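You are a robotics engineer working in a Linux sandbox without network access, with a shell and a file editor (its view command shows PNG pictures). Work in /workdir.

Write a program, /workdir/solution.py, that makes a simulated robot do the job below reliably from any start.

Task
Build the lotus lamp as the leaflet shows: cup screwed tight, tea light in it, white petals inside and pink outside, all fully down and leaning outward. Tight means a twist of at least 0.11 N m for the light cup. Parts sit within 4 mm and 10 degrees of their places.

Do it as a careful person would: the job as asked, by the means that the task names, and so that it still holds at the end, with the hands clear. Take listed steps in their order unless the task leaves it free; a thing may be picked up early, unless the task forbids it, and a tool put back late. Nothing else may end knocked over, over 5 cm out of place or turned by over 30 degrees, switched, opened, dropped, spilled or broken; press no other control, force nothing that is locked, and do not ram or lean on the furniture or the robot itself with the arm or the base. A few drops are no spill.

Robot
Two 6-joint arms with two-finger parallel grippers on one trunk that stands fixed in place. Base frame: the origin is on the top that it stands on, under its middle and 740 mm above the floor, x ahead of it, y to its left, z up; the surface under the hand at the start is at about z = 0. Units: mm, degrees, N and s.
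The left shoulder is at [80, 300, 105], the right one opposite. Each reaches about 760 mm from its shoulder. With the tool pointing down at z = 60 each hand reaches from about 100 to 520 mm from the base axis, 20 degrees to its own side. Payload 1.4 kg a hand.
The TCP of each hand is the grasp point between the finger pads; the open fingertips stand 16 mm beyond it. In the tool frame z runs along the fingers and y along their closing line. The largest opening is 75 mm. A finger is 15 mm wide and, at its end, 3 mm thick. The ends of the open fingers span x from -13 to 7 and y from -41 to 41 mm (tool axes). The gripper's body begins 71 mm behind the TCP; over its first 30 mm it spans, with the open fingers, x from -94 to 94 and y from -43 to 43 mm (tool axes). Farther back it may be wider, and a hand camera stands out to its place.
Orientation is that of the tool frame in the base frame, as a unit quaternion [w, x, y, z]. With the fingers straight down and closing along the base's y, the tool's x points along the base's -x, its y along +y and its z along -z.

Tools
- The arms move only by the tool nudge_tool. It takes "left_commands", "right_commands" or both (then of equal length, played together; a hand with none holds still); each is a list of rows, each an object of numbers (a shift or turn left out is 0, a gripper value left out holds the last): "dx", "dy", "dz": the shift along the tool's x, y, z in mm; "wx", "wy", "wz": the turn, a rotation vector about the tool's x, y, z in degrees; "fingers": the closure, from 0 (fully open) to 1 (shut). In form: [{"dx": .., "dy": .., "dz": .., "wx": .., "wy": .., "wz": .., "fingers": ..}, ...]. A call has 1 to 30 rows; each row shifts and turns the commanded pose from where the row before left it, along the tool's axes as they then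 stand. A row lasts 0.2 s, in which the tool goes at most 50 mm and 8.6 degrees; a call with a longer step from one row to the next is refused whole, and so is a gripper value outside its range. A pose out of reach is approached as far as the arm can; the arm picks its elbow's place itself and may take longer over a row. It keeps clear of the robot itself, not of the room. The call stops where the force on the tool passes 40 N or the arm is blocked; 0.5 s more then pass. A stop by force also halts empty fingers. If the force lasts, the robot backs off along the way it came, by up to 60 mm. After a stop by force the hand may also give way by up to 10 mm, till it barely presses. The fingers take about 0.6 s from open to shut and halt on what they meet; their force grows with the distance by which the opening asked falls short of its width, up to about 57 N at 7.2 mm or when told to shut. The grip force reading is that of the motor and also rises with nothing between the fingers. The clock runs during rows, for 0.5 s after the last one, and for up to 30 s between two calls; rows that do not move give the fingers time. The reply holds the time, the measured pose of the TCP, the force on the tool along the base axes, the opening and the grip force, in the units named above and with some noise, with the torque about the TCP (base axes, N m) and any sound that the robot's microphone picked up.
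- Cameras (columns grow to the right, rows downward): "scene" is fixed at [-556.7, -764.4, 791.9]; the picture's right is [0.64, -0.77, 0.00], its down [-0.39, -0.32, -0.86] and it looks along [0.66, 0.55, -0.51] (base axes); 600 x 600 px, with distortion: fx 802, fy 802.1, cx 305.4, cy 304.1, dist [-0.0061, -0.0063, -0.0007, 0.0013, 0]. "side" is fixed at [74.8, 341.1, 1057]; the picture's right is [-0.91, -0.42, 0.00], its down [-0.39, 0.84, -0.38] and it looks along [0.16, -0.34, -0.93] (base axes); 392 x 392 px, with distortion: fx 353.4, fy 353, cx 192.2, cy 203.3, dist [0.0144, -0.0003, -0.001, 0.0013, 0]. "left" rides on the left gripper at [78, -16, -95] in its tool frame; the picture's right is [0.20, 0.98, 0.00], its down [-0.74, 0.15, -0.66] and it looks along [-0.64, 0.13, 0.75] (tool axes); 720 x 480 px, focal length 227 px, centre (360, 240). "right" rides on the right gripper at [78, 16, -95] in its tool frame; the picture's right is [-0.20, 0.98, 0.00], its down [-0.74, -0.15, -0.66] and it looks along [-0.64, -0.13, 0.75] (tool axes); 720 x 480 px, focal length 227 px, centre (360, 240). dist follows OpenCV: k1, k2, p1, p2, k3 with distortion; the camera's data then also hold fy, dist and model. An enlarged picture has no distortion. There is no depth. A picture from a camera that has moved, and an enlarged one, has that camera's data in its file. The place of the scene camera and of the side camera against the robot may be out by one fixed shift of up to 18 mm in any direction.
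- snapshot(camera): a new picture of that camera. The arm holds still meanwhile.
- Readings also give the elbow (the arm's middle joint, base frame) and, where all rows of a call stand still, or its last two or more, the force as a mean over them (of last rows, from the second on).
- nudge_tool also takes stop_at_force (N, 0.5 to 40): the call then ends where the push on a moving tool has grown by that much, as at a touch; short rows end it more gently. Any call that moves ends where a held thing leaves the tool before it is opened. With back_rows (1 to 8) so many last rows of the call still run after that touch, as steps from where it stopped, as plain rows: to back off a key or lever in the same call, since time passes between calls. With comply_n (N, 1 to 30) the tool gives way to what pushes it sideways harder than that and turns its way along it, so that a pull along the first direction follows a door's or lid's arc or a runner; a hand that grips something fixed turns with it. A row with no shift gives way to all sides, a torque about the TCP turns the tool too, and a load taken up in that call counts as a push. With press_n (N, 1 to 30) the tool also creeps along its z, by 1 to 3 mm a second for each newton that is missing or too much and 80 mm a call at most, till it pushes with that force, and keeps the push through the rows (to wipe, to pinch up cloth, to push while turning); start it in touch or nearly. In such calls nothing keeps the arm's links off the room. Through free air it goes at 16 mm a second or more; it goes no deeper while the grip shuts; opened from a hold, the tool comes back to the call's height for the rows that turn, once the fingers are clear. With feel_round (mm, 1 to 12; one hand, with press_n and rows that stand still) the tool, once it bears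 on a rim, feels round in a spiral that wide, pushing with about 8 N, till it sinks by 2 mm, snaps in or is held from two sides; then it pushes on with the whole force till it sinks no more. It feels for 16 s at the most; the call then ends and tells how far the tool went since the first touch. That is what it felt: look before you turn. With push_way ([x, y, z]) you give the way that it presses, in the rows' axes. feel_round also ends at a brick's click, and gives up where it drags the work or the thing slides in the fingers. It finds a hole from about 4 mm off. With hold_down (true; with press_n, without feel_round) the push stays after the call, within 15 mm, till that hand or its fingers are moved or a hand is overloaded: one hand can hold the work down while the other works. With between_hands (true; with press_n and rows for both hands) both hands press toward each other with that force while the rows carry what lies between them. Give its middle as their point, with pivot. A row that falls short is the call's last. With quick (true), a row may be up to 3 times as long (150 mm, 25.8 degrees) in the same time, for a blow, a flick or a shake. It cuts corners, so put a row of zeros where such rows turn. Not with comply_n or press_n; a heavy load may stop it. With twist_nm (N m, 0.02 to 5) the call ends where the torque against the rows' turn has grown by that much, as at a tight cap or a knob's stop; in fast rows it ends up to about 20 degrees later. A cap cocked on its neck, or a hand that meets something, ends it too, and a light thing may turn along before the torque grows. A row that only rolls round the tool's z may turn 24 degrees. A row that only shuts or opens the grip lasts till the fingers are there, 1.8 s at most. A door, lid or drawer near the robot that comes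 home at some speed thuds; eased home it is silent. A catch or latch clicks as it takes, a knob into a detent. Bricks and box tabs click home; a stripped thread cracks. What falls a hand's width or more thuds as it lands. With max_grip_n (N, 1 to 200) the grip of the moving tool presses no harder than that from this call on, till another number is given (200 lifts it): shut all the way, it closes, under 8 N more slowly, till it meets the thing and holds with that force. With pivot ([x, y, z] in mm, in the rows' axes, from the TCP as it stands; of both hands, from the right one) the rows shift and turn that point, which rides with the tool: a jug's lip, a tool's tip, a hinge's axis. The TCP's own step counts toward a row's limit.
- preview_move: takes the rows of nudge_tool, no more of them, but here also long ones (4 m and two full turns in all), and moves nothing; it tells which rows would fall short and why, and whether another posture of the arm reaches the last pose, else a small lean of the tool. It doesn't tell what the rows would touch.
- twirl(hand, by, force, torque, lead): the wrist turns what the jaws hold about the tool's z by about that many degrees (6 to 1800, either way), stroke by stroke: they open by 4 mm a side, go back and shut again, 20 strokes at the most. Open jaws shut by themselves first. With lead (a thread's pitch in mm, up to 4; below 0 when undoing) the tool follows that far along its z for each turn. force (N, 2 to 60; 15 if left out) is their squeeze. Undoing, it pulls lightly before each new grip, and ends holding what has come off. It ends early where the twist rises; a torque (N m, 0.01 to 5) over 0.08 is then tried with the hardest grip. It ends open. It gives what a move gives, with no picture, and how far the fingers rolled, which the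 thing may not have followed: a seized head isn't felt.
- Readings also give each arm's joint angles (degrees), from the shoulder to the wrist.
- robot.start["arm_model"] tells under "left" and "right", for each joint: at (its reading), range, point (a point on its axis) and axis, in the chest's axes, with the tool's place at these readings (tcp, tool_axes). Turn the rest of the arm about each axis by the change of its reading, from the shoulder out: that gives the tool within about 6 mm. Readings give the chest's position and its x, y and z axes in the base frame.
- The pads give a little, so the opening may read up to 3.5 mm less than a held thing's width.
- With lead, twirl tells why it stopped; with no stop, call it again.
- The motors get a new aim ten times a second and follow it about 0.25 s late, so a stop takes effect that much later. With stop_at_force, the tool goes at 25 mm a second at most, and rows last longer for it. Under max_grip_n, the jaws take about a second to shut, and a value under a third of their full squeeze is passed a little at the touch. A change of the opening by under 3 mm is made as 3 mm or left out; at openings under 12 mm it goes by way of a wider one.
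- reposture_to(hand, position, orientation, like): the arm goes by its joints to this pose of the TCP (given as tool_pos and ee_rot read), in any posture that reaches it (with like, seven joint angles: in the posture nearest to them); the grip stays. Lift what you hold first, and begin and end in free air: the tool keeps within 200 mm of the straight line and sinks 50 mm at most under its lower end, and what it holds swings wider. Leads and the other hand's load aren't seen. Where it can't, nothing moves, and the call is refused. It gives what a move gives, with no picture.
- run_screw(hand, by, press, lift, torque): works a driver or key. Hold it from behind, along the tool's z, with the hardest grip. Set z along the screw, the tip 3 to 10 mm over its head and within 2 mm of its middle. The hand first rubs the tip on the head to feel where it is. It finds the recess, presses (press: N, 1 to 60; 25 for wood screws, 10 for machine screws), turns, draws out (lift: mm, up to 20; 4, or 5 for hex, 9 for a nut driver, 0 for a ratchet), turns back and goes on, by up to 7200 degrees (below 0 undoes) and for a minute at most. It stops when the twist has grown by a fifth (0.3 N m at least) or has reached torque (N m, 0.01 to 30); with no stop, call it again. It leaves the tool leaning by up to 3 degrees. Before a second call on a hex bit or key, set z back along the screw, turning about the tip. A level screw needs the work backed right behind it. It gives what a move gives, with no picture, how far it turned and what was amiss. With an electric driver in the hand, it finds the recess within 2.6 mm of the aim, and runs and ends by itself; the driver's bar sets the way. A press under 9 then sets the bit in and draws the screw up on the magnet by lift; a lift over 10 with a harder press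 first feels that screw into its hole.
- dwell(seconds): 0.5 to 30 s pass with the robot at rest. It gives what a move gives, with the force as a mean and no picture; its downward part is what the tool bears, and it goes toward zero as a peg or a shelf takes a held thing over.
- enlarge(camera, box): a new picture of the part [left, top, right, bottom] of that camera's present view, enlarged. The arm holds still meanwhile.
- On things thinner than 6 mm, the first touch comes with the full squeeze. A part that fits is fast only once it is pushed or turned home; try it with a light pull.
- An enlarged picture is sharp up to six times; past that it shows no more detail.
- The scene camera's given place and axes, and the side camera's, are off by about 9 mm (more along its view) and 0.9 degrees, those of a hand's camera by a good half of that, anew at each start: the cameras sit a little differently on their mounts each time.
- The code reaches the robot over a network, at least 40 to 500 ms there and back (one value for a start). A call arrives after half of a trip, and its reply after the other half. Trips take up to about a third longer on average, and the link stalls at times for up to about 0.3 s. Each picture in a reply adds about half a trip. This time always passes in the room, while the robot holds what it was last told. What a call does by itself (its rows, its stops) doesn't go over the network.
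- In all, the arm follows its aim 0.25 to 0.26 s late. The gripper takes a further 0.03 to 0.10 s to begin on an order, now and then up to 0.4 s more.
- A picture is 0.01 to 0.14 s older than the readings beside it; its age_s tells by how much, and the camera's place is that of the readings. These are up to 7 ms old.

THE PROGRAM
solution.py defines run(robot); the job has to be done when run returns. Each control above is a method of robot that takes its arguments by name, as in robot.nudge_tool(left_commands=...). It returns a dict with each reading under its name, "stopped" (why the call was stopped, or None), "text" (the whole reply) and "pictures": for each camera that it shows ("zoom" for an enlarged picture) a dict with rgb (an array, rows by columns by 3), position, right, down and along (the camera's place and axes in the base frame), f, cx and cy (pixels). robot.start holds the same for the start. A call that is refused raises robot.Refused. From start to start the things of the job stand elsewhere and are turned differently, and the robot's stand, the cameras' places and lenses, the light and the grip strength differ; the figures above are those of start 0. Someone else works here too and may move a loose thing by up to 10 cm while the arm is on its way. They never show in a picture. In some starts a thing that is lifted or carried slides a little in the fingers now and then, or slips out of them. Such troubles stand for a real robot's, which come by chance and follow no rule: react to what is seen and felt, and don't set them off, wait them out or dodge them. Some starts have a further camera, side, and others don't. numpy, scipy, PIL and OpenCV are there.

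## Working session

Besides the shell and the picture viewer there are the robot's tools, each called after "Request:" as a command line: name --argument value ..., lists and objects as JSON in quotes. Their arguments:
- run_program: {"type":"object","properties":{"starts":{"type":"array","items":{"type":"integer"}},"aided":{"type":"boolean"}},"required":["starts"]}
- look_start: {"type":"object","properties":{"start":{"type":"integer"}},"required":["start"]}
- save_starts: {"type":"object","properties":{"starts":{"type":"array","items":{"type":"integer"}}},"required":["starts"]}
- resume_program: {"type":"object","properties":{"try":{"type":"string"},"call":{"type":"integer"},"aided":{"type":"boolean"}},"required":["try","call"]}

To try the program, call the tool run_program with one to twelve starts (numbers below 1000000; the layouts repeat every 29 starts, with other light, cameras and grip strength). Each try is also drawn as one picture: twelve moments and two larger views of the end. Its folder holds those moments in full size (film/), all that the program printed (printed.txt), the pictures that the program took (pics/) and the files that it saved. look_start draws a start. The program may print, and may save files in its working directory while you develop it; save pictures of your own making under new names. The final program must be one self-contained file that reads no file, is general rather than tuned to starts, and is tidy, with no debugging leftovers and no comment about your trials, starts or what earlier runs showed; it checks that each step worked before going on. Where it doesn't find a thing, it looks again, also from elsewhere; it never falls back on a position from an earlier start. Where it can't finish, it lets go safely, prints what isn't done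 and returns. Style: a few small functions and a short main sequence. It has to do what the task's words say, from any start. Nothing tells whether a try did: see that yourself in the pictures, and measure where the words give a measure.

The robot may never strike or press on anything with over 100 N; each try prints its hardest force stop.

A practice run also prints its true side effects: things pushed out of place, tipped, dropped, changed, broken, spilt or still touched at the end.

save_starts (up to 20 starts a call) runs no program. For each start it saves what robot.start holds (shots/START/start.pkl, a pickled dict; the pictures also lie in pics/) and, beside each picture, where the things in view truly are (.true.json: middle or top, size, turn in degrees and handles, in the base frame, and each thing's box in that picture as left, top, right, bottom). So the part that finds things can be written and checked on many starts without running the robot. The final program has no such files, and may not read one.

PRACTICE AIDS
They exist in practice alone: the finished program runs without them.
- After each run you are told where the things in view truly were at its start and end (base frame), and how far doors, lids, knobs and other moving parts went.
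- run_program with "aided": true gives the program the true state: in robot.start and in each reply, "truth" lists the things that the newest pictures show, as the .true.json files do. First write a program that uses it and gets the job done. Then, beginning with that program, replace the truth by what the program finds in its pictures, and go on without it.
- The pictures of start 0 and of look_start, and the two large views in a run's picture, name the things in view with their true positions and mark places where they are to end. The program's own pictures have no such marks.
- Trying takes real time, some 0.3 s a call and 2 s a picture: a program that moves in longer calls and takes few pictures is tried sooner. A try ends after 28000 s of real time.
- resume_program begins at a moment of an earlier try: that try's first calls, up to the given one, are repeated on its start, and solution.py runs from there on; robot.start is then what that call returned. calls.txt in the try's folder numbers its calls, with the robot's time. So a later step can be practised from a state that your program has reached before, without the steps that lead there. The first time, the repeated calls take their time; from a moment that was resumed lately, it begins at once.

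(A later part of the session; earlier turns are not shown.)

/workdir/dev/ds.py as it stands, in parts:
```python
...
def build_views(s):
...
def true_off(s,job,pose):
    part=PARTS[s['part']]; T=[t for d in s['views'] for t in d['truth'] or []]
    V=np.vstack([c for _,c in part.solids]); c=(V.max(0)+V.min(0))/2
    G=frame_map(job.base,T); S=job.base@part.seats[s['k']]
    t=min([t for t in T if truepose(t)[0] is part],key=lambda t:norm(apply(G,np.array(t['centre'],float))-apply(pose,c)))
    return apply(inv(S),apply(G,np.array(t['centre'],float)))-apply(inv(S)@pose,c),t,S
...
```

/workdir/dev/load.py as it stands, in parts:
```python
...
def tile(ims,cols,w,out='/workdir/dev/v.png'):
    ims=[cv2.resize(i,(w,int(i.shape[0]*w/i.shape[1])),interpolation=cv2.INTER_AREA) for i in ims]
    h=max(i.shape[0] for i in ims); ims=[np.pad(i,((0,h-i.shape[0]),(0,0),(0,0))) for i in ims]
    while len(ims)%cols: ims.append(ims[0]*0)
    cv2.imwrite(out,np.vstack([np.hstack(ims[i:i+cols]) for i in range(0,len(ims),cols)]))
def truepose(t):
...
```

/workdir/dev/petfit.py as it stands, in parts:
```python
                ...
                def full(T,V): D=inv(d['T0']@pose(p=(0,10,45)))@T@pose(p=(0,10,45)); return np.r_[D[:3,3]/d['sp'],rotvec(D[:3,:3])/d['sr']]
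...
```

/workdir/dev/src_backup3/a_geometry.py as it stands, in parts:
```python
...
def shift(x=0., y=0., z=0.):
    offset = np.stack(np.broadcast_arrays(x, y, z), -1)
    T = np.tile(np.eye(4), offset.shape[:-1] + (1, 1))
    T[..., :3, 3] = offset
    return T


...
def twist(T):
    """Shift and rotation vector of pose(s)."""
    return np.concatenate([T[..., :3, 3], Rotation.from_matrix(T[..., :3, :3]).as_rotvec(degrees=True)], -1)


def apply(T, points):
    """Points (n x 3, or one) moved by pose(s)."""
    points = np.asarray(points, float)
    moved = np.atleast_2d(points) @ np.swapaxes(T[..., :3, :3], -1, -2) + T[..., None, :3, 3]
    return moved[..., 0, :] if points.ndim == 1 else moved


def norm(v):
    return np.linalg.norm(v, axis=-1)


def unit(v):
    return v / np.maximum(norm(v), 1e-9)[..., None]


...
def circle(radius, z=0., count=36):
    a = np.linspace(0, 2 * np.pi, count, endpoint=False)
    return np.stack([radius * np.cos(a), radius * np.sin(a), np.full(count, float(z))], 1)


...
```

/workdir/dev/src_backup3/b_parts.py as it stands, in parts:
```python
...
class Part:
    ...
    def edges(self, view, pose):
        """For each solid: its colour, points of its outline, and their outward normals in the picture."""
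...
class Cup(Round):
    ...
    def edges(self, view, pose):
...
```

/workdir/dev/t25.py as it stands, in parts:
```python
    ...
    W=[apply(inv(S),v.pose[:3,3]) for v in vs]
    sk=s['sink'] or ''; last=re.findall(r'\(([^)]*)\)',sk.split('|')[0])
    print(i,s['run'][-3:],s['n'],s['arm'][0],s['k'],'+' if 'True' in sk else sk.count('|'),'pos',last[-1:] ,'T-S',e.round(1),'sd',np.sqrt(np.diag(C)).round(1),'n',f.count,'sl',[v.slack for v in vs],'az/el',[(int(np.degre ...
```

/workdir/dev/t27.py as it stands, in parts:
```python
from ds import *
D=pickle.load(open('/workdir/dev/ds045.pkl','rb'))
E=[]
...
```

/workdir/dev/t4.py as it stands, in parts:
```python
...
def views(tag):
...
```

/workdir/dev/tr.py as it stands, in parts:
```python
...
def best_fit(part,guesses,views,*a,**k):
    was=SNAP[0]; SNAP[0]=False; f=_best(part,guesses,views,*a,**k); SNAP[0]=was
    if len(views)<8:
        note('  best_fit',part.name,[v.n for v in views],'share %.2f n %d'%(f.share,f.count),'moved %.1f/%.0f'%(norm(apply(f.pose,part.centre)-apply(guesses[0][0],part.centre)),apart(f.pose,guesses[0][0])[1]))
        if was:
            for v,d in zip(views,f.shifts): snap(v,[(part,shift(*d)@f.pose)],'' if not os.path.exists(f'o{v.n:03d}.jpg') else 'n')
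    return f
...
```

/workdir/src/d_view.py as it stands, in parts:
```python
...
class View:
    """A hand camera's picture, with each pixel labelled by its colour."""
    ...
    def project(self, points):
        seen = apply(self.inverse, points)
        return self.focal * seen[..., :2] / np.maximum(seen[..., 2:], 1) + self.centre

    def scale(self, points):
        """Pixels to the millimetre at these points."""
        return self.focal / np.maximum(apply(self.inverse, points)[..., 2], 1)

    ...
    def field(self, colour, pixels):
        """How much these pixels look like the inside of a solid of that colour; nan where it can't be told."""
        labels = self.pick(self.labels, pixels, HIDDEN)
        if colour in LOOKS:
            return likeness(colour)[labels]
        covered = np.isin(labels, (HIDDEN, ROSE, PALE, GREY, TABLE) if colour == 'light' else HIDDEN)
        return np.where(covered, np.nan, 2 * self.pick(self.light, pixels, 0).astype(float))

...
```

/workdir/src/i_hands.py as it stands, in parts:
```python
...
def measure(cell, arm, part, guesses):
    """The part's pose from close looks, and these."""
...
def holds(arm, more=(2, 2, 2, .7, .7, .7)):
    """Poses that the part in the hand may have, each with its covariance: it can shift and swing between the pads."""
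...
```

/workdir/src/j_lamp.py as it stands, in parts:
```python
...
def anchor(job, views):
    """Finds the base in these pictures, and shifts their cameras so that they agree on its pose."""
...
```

View /workdir/dev/v.png

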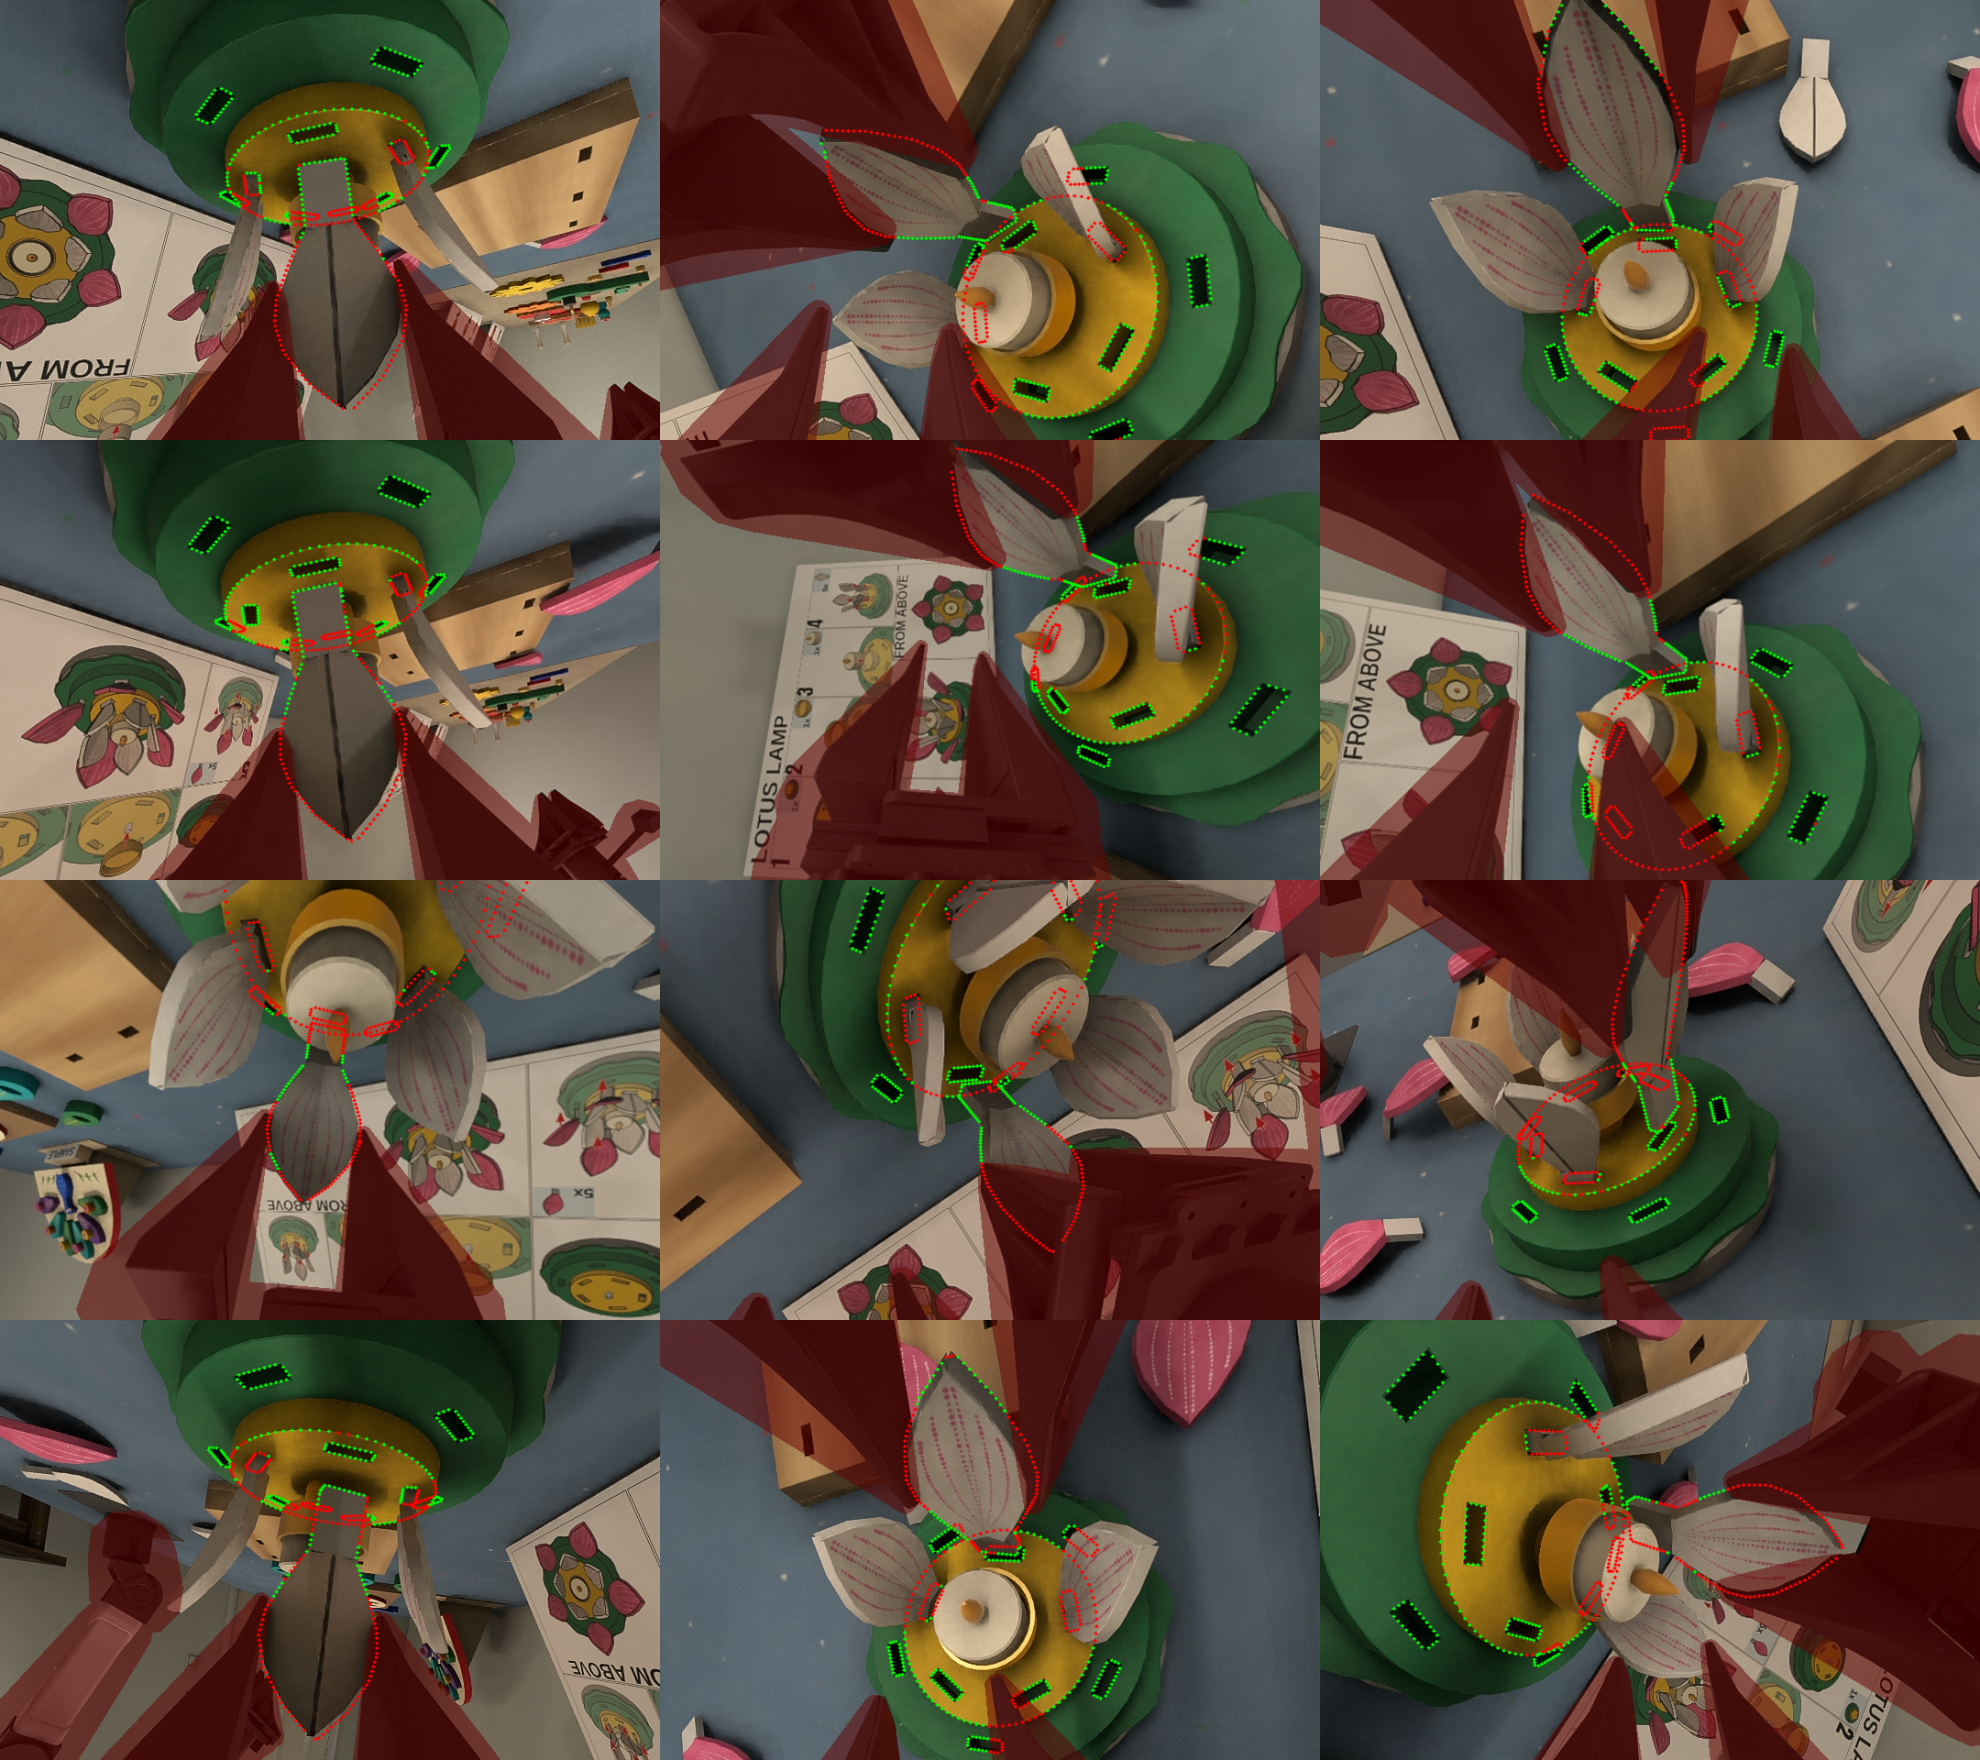

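```bash
cd /workdir/dev && cat > t31.py <<'E'
from ds import *
for r in ('116','122'):
    f=open(f'/workdir/runs/045_start{r}/views.pkl','rb'); L=[]
    while True:
        try: L.append(pickle.load(f))
        except EOFError: break
    T=L[-2]['truth']; b=[t for t in T if t['name']=='lotus base'][0]; print(b); B=truepose(b)[1]
    for t in T:
        part=truepose(t)[0]
        if part in(WHITE,PINK):
            V=np.vstack([c for _,c in part.solids]); c=(V.max(0)+V.min(0))/2
            S=B@part.seats; S=S[norm(apply(S,c)-t['centre']).argmin()]
            print(part.name,(apply(inv(S),t['centre'])-c).round(1),t['yaw'],t['tilt'],t['size'],t['centre'],(V.max(0)-V.min(0)).round(1))
E
python t31.py
cat > t32.py <<'E'
from ds import *
D=[s for s in pickle.load(open('/workdir/dev/ds045.pkl','rb')) if s['part']=='white' and s['tries']==0]
ims=[]
for i in map(int,sys.argv[1:]):
    s=D[i]; job,arm,vs=build_views(s); anchor(job,vs); f=best_fit(arm.load,holds(arm),vs,favour=1.2)
    for v,d in zip(vs,f.shifts):
        P=shift(*d)@f.pose; c=v.project(apply(P,(0,0,8))); sc=v.scale(apply(P,(0,0,8))); k=600/(56*sc)
        M=np.array([[k,0,300-k*c[0]],[0,k,300-k*c[1]]]); im=cv2.warpAffine((255*(v.rgb[...,::-1]/255)**.7).astype(np.uint8),M,(600,600),flags=cv2.INTER_CUBIC)
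        for shape,pose in((BASE,job.base),(arm.load,P)):
            for col,p,n in shape.edges(v,pose):
                for x in v.project(p)@M[:,:2].T+M[:,2]:
                    if abs(x).max()<3000: cv2.circle(im,tuple((x*16).astype(int)),22,(255,255,0) if shape is BASE else (0,0,255),-1,cv2.LINE_AA,4)
        cv2.putText(im,'%d %.1f px/mm'%(i,sc),(5,20),0,.7,(255,255,255),2); ims.append(im)
tile(ims,3,600)
E
python t32.py 12 19 35
```

```text
{'name': 'lotus base', 'centre': [387.0, 6.0, 32.0], 'size': [172.0, 172.0, 64.0], 'yaw': 93.0, 'tilt': 0, 'foot_top_z': [0.0, 64.0]}
pink petal [ 0.1  2.3 -1. ] 21.0 3 [55.0, 57.0, 82.0] [356.0, 87.0, 62.0] [55.3 56.5 82.2]
pink petal [ 0.5  1.7 -1. ] 93.0 3 [55.0, 57.0, 82.0] [301.0, 2.0, 62.0] [55.3 56.5 82.2]
pink petal [-0.2  1.4 -1. ] 165.0 3 [55.0, 57.0, 82.0] [365.0, -77.0, 62.0] [55.3 56.5 82.2]
pink petal [ 0.2  1.5 -1. ] -123.0 3 [55.0, 57.0, 82.0] [459.0, -41.0, 62.0] [55.3 56.5 82.2]
pink petal [-0.4  0.8 -1. ] -51.0 3 [55.0, 57.0, 82.0] [453.0, 60.0, 62.0] [55.3 56.5 82.2]
white petal [-0.6  1.4 -0.7] -15.0 3 [46.0, 29.0, 91.0] [399.0, 53.0, 79.0] [46.5 29.  91.4]
white petal [-0.7  1.3 -0.7] -159.0 3 [46.0, 29.0, 91.0] [405.0, -39.0, 79.0] [46.5 29.  91.4]
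white petal [ 0.6  1.9 -0.7] -87.0 3 [46.0, 29.0, 91.0] [436.0, 8.0, 79.0] [46.5 29.  91.4]
white petal [ 1.2  2.1 -0.7] 129.0 3 [46.0, 29.0, 91.0] [348.0, -24.0, 79.0] [46.5 29.  91.4]
white petal [-1.1  2.2 -0.7] 57.0 3 [46.0, 29.0, 91.0] [345.0, 32.0, 79.0] [46.5 29.  91.4]
{'name': 'lotus base', 'centre': [377.0, -4.0, 32.0], 'size': [172.0, 172.0, 64.0], 'yaw': -3.0, 'tilt': 0, 'foot_top_z': [0.0, 64.0]}
pink petal [ 0.2  1.4 -1. ] -75.0 3 [55.0, 57.0, 82.0] [460.0, 18.0, 62.0] [55.3 56.5 82.2]
pink petal [-0.2  1.6 -1. ] 141.0 3 [55.0, 57.0, 82.0] [323.0, -71.0, 62.0] [55.3 56.5 82.2]
pink petal [-0.5  1.7 -1. ] -3.0 3 [55.0, 57.0, 82.0] [381.0, 82.0, 62.0] [55.3 56.5 82.2]
pink petal [-0.1  2.3 -1. ] 69.0 3 [55.0, 57.0, 82.0] [296.0, 27.0, 62.0] [55.3 56.5 82.2]
pink petal [-0.2  1.5 -1. ] -147.0 3 [55.0, 57.0, 82.0] [424.0, -76.0, 62.0] [55.3 56.5 82.2]
white petal [-0.4  1.6 -0.7] 105.0 3 [46.0, 29.0, 91.0] [330.0, -17.0, 79.0] [46.5 29.  91.4]
white petal [-0.6  1.3 -0.7] -39.0 3 [46.0, 29.0, 91.0] [407.0, 34.0, 79.0] [46.5 29.  91.4]
white petal [-0.3  2.  -0.7] 33.0 3 [46.0, 29.0, 91.0] [350.0, 37.0, 79.0] [46.5 29.  91.4]
white petal [ 0.7  1.3 -0.7] -111.0 3 [46.0, 29.0, 91.0] [422.0, -22.0, 79.0] [46.5 29.  91.4]
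white petal [-0.6  1.9 -0.7] 177.0 3 [46.0, 29.0, 91.0] [375.0, -53.0, 79.0] [46.5 29.  91.4]
```

View /workdir/dev/v.png

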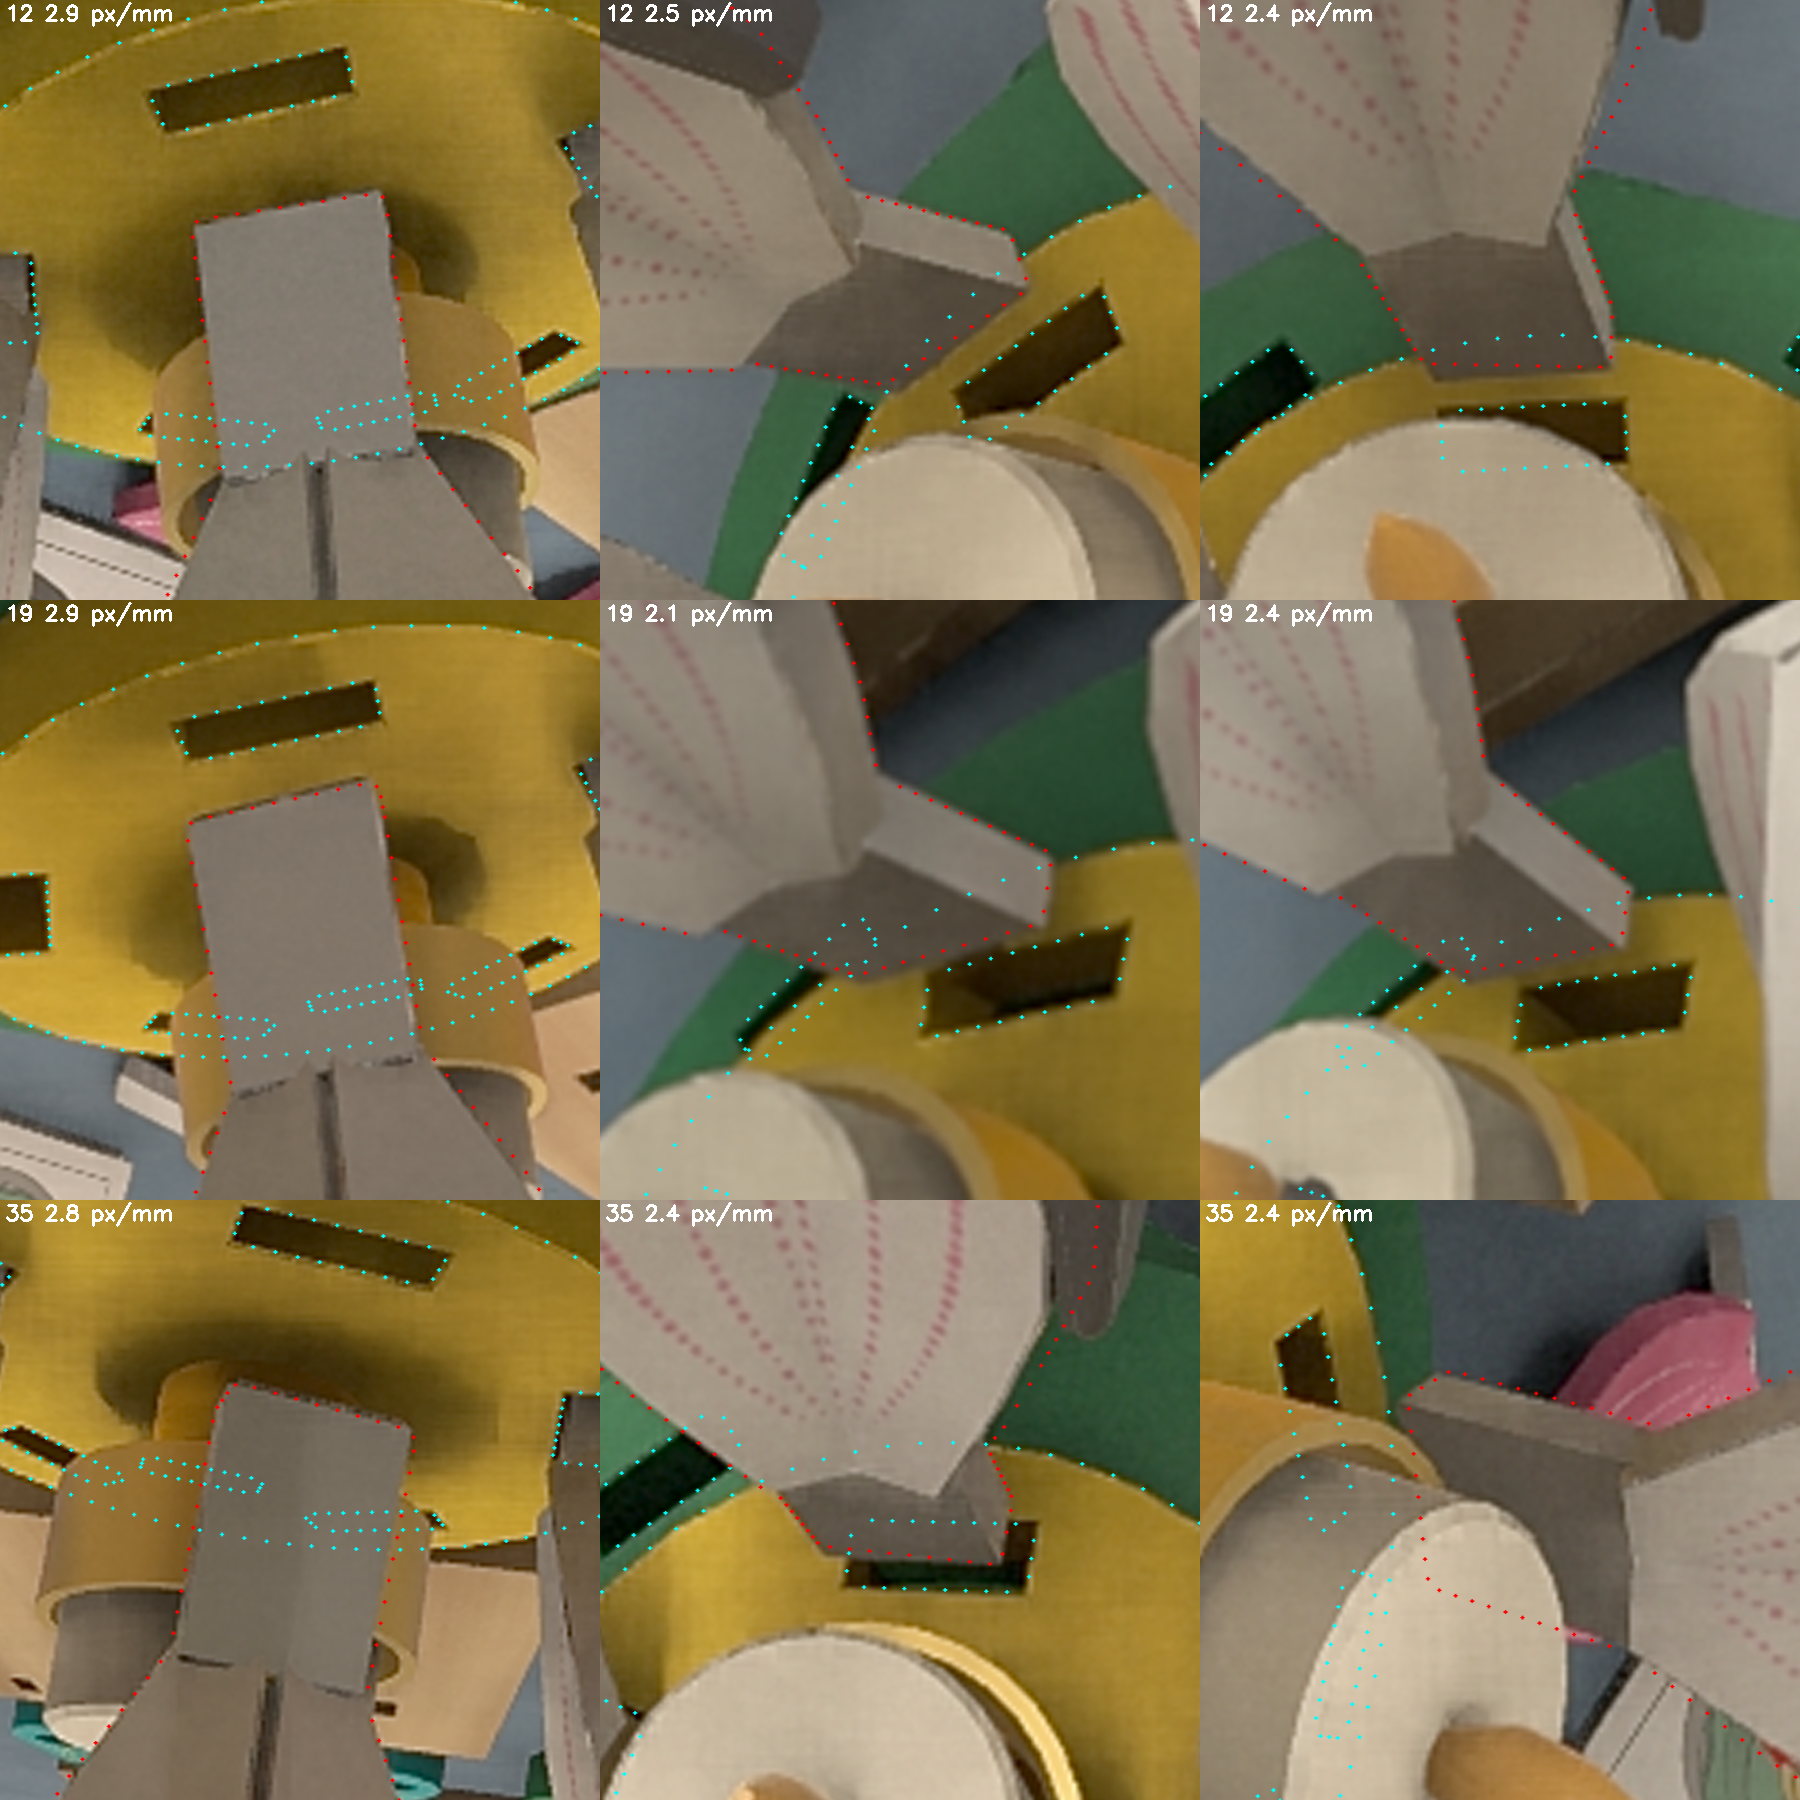

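```bash
cd /workdir/dev && cp -r ../src src_backup4 && cat > t33.py <<'E'
# baseline poses of all in-hand samples, for comparing changes
from ds import *
D=pickle.load(open('/workdir/dev/ds045.pkl','rb'))
for s in D:
    job,arm,vs=build_views(s)
    try: anchor(job,vs)
    except Trouble: s['old']=None; continue
    f=best_fit(arm.load,holds(arm),vs,favour=1.2); s['old']=inv(job.base@arm.load.seats[s['k']])@f.pose
pickle.dump(D,open('/workdir/dev/ds045b.pkl','wb'))
import collections; print(collections.Counter((s['part'],s['tries']) for s in D))
E
time python t33.py
```

```text
Counter({('white', 0): 83, ('white', 1): 52, ('white', 2): 34, ('white', 3): 24, ('pink', 0): 22, ('tea', 0): 14, ('cup', 0): 12, ('pink', 1): 3, ('tea', 1): 2, ('pink', 2): 2, ('tea', 2): 1})
real	1m8.549s
user	1m5.675s
sys	0m1.126s
```

```bash
cd /workdir/dev && cat > sharp.py <<'E'
from ds import *
OPT=dict(lum=.5,near=4.,thr=.08,fine=1.2,inside=True,noise=(.2,.5))
_match=View.match
def match(self,colour,points,normals,reach):
    if reach>OPT['fine'] or (colour not in LOOKS and not OPT.get('base')) or not len(points): return _match(self,colour,points,normals,reach)
    scale=self.scale(points); offsets=.5*np.arange(-13,14)
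    beside=normals[:,None,::-1]*[1,-1]*np.array([-1.5,0,1.5])[:,None,None,None]
    pixels=self.project(points)[:,None]+offsets[:,None]*normals[:,None]+beside
    values=self.field(colour,pixels).mean(0)
    rgb=cv2.remap(self.rgb,np.clip(pixels,-9,9999).reshape(-1,27,2).astype(np.float32),None,cv2.INTER_LINEAR).reshape(3,-1,27,3).mean(0)
    d=sum(w*(rgb[:,3-k:24-k]-rgb[:,3+k:24+k]) for k,w in ((1,.3),(2,.4),(3,.3)))
    own=rgb[:,5:10].mean(1)+4; u=unit(own)[:,None]
    along=(d*u).sum(-1); d=norm(d-(1-OPT['lum'])*along[...,None]*u)/norm(rgb.mean(1)+15)[:,None]
    seen=np.isfinite(values[:,9:18]).all(1)
    if colour in LOOKS: ok=np.nan_to_num(values[:,3:9]).mean(1)>.3 if OPT['inside'] else seen
    else: ok=seen; d=d*(along>0)
    k=np.arange(-10,11)
    peak=(d>=np.roll(d,1,1))&(d>=np.roll(d,-1,1))&(abs(k)<9)
    best=(d*peak/(1+(k/OPT['near'])**2)).argmax(1)[:,None]; top=np.take_along_axis(d*peak,best,1)
    w=np.maximum(d-.5*top,0)*(abs(np.arange(21)-best)<=3)+1e-9
    clear=top[:,0]>OPT['thr']
    return (w*offsets[3:24]).sum(1)/w.sum(1)/scale,clear&seen&ok,seen&((clear&ok)|~(values[:,6:21]>.6).all(1))
def use(on=True): View.match=match if on else _match
def report(D,name,measure,rows=False):
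    out=[]
    for i,s in D:
        job,arm,vs=build_views(s)
        try: f=measure(job,arm,vs)
        except Trouble: continue
        e,t,S=true_off(s,job,f.pose); new=inv(S)@f.pose
        sk=s['sink'] or ''; last=re.findall(r'\(([^)]*)\)',sk.split('|')[0])
        pos=np.array(last[-1].split(),float) if last else np.full(3,np.nan)
        d=twist(new@inv(s['old'])); off=pos+(new[:3,3]-s['old'][:3,3]); entered='True' in sk or sk.count('|')>1
        m=max(abs(off[0])/1.25,(abs(off[1])+9*np.radians(abs(d[5]))*.5)/1.1)
        out.append([*e,m,entered,f.count,f.share])
        if rows: print(i,s['run'][-3:],s['n'],s['arm'][0],s['k'],'in ' if entered else 'OUT','pos',pos[:2],'->',off[:2].round(1),'dz %.1f'%(off[2]-pos[2]),'turn',d[3:].round(1),'T-S',e.round(1),'n',f.count,'%.2f'%f.share,[v.slack for v in vs],'  <<<' if (m<.8 and not entered) or (m>1.2 and entered) else '',flush=True)
    o=np.array(out); g=np.isfinite(o[:,3]); a,b=o[g&(o[:,4]>0),3],o[g&(o[:,4]==0),3]
    print(name,'T-S med',np.median(o[:,:3],0).round(2),'mad-sd',(1.48*np.median(abs(o[:,:3]-np.median(o[:,:3],0)),0)).round(2),'>2:',(norm(o[:,:3]-np.median(o[:,:3],0))>2).sum(),'of',len(o),'AUC %.2f'%(a[:,None]<b).mean(),'in: med %.2f >1.2: %d/%d'%(np.median(a),(a>1.2).sum(),len(a)),'out: <.8: %d/%d'%((b<.8).sum(),len(b)),'n %d sh %.2f'%tuple(np.median(o[:,5:7],0)),flush=True)
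def samples(part='white',tries=(0,)):
    return list(enumerate(s for s in pickle.load(open('/workdir/dev/ds045b.pkl','rb')) if s['part']==part and s['tries'] in tries and s['old'] is not None))
def plain(job,arm,vs,**k):
    anchor(job,vs); return best_fit(arm.load,holds(arm),vs,favour=1.2,**k)
E
cat > t34.py <<'E'
from sharp import *
D=samples()
if sys.argv[1]=='a':
    report(D,'old',plain); use()
    report(D,'sharp',plain)
else:
    use()
    report(D,'sharp more',lambda *a:plain(*a,reaches=(8,6,4,3,2,1.3,1,1,1,1)))
    OPT['base']=1
    report(D,'sharp more base',lambda *a:plain(*a,reaches=(8,6,4,3,2,1.3,1,1,1,1)))
E
(python t34.py a & python t34.py b; wait)
```

```text
old T-S med [-0.34  0.01 -0.56] mad-sd [0.82 0.9  0.86] >2: 15 of 83 AUC 0.52 in: med 0.30 >1.2: 1/42 out: <.8: 32/39 n 107 sh 0.73
sharp more T-S med [-0.02 -0.17 -0.14] mad-sd [0.6  0.55 0.49] >2: 4 of 83 AUC 0.50 in: med 0.77 >1.2: 13/42 out: <.8: 26/39 n 157 sh 0.83
sharp T-S med [-0.02 -0.12 -0.18] mad-sd [0.58 0.67 0.51] >2: 6 of 83 AUC 0.48 in: med 0.71 >1.2: 11/42 out: <.8: 26/39 n 155 sh 0.83
sharp more base T-S med [-0.07 -0.19 -0.14] mad-sd [0.57 0.61 0.54] >2: 2 of 83 AUC 0.50 in: med 0.74 >1.2: 12/42 out: <.8: 26/39 n 156 sh 0.84
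```

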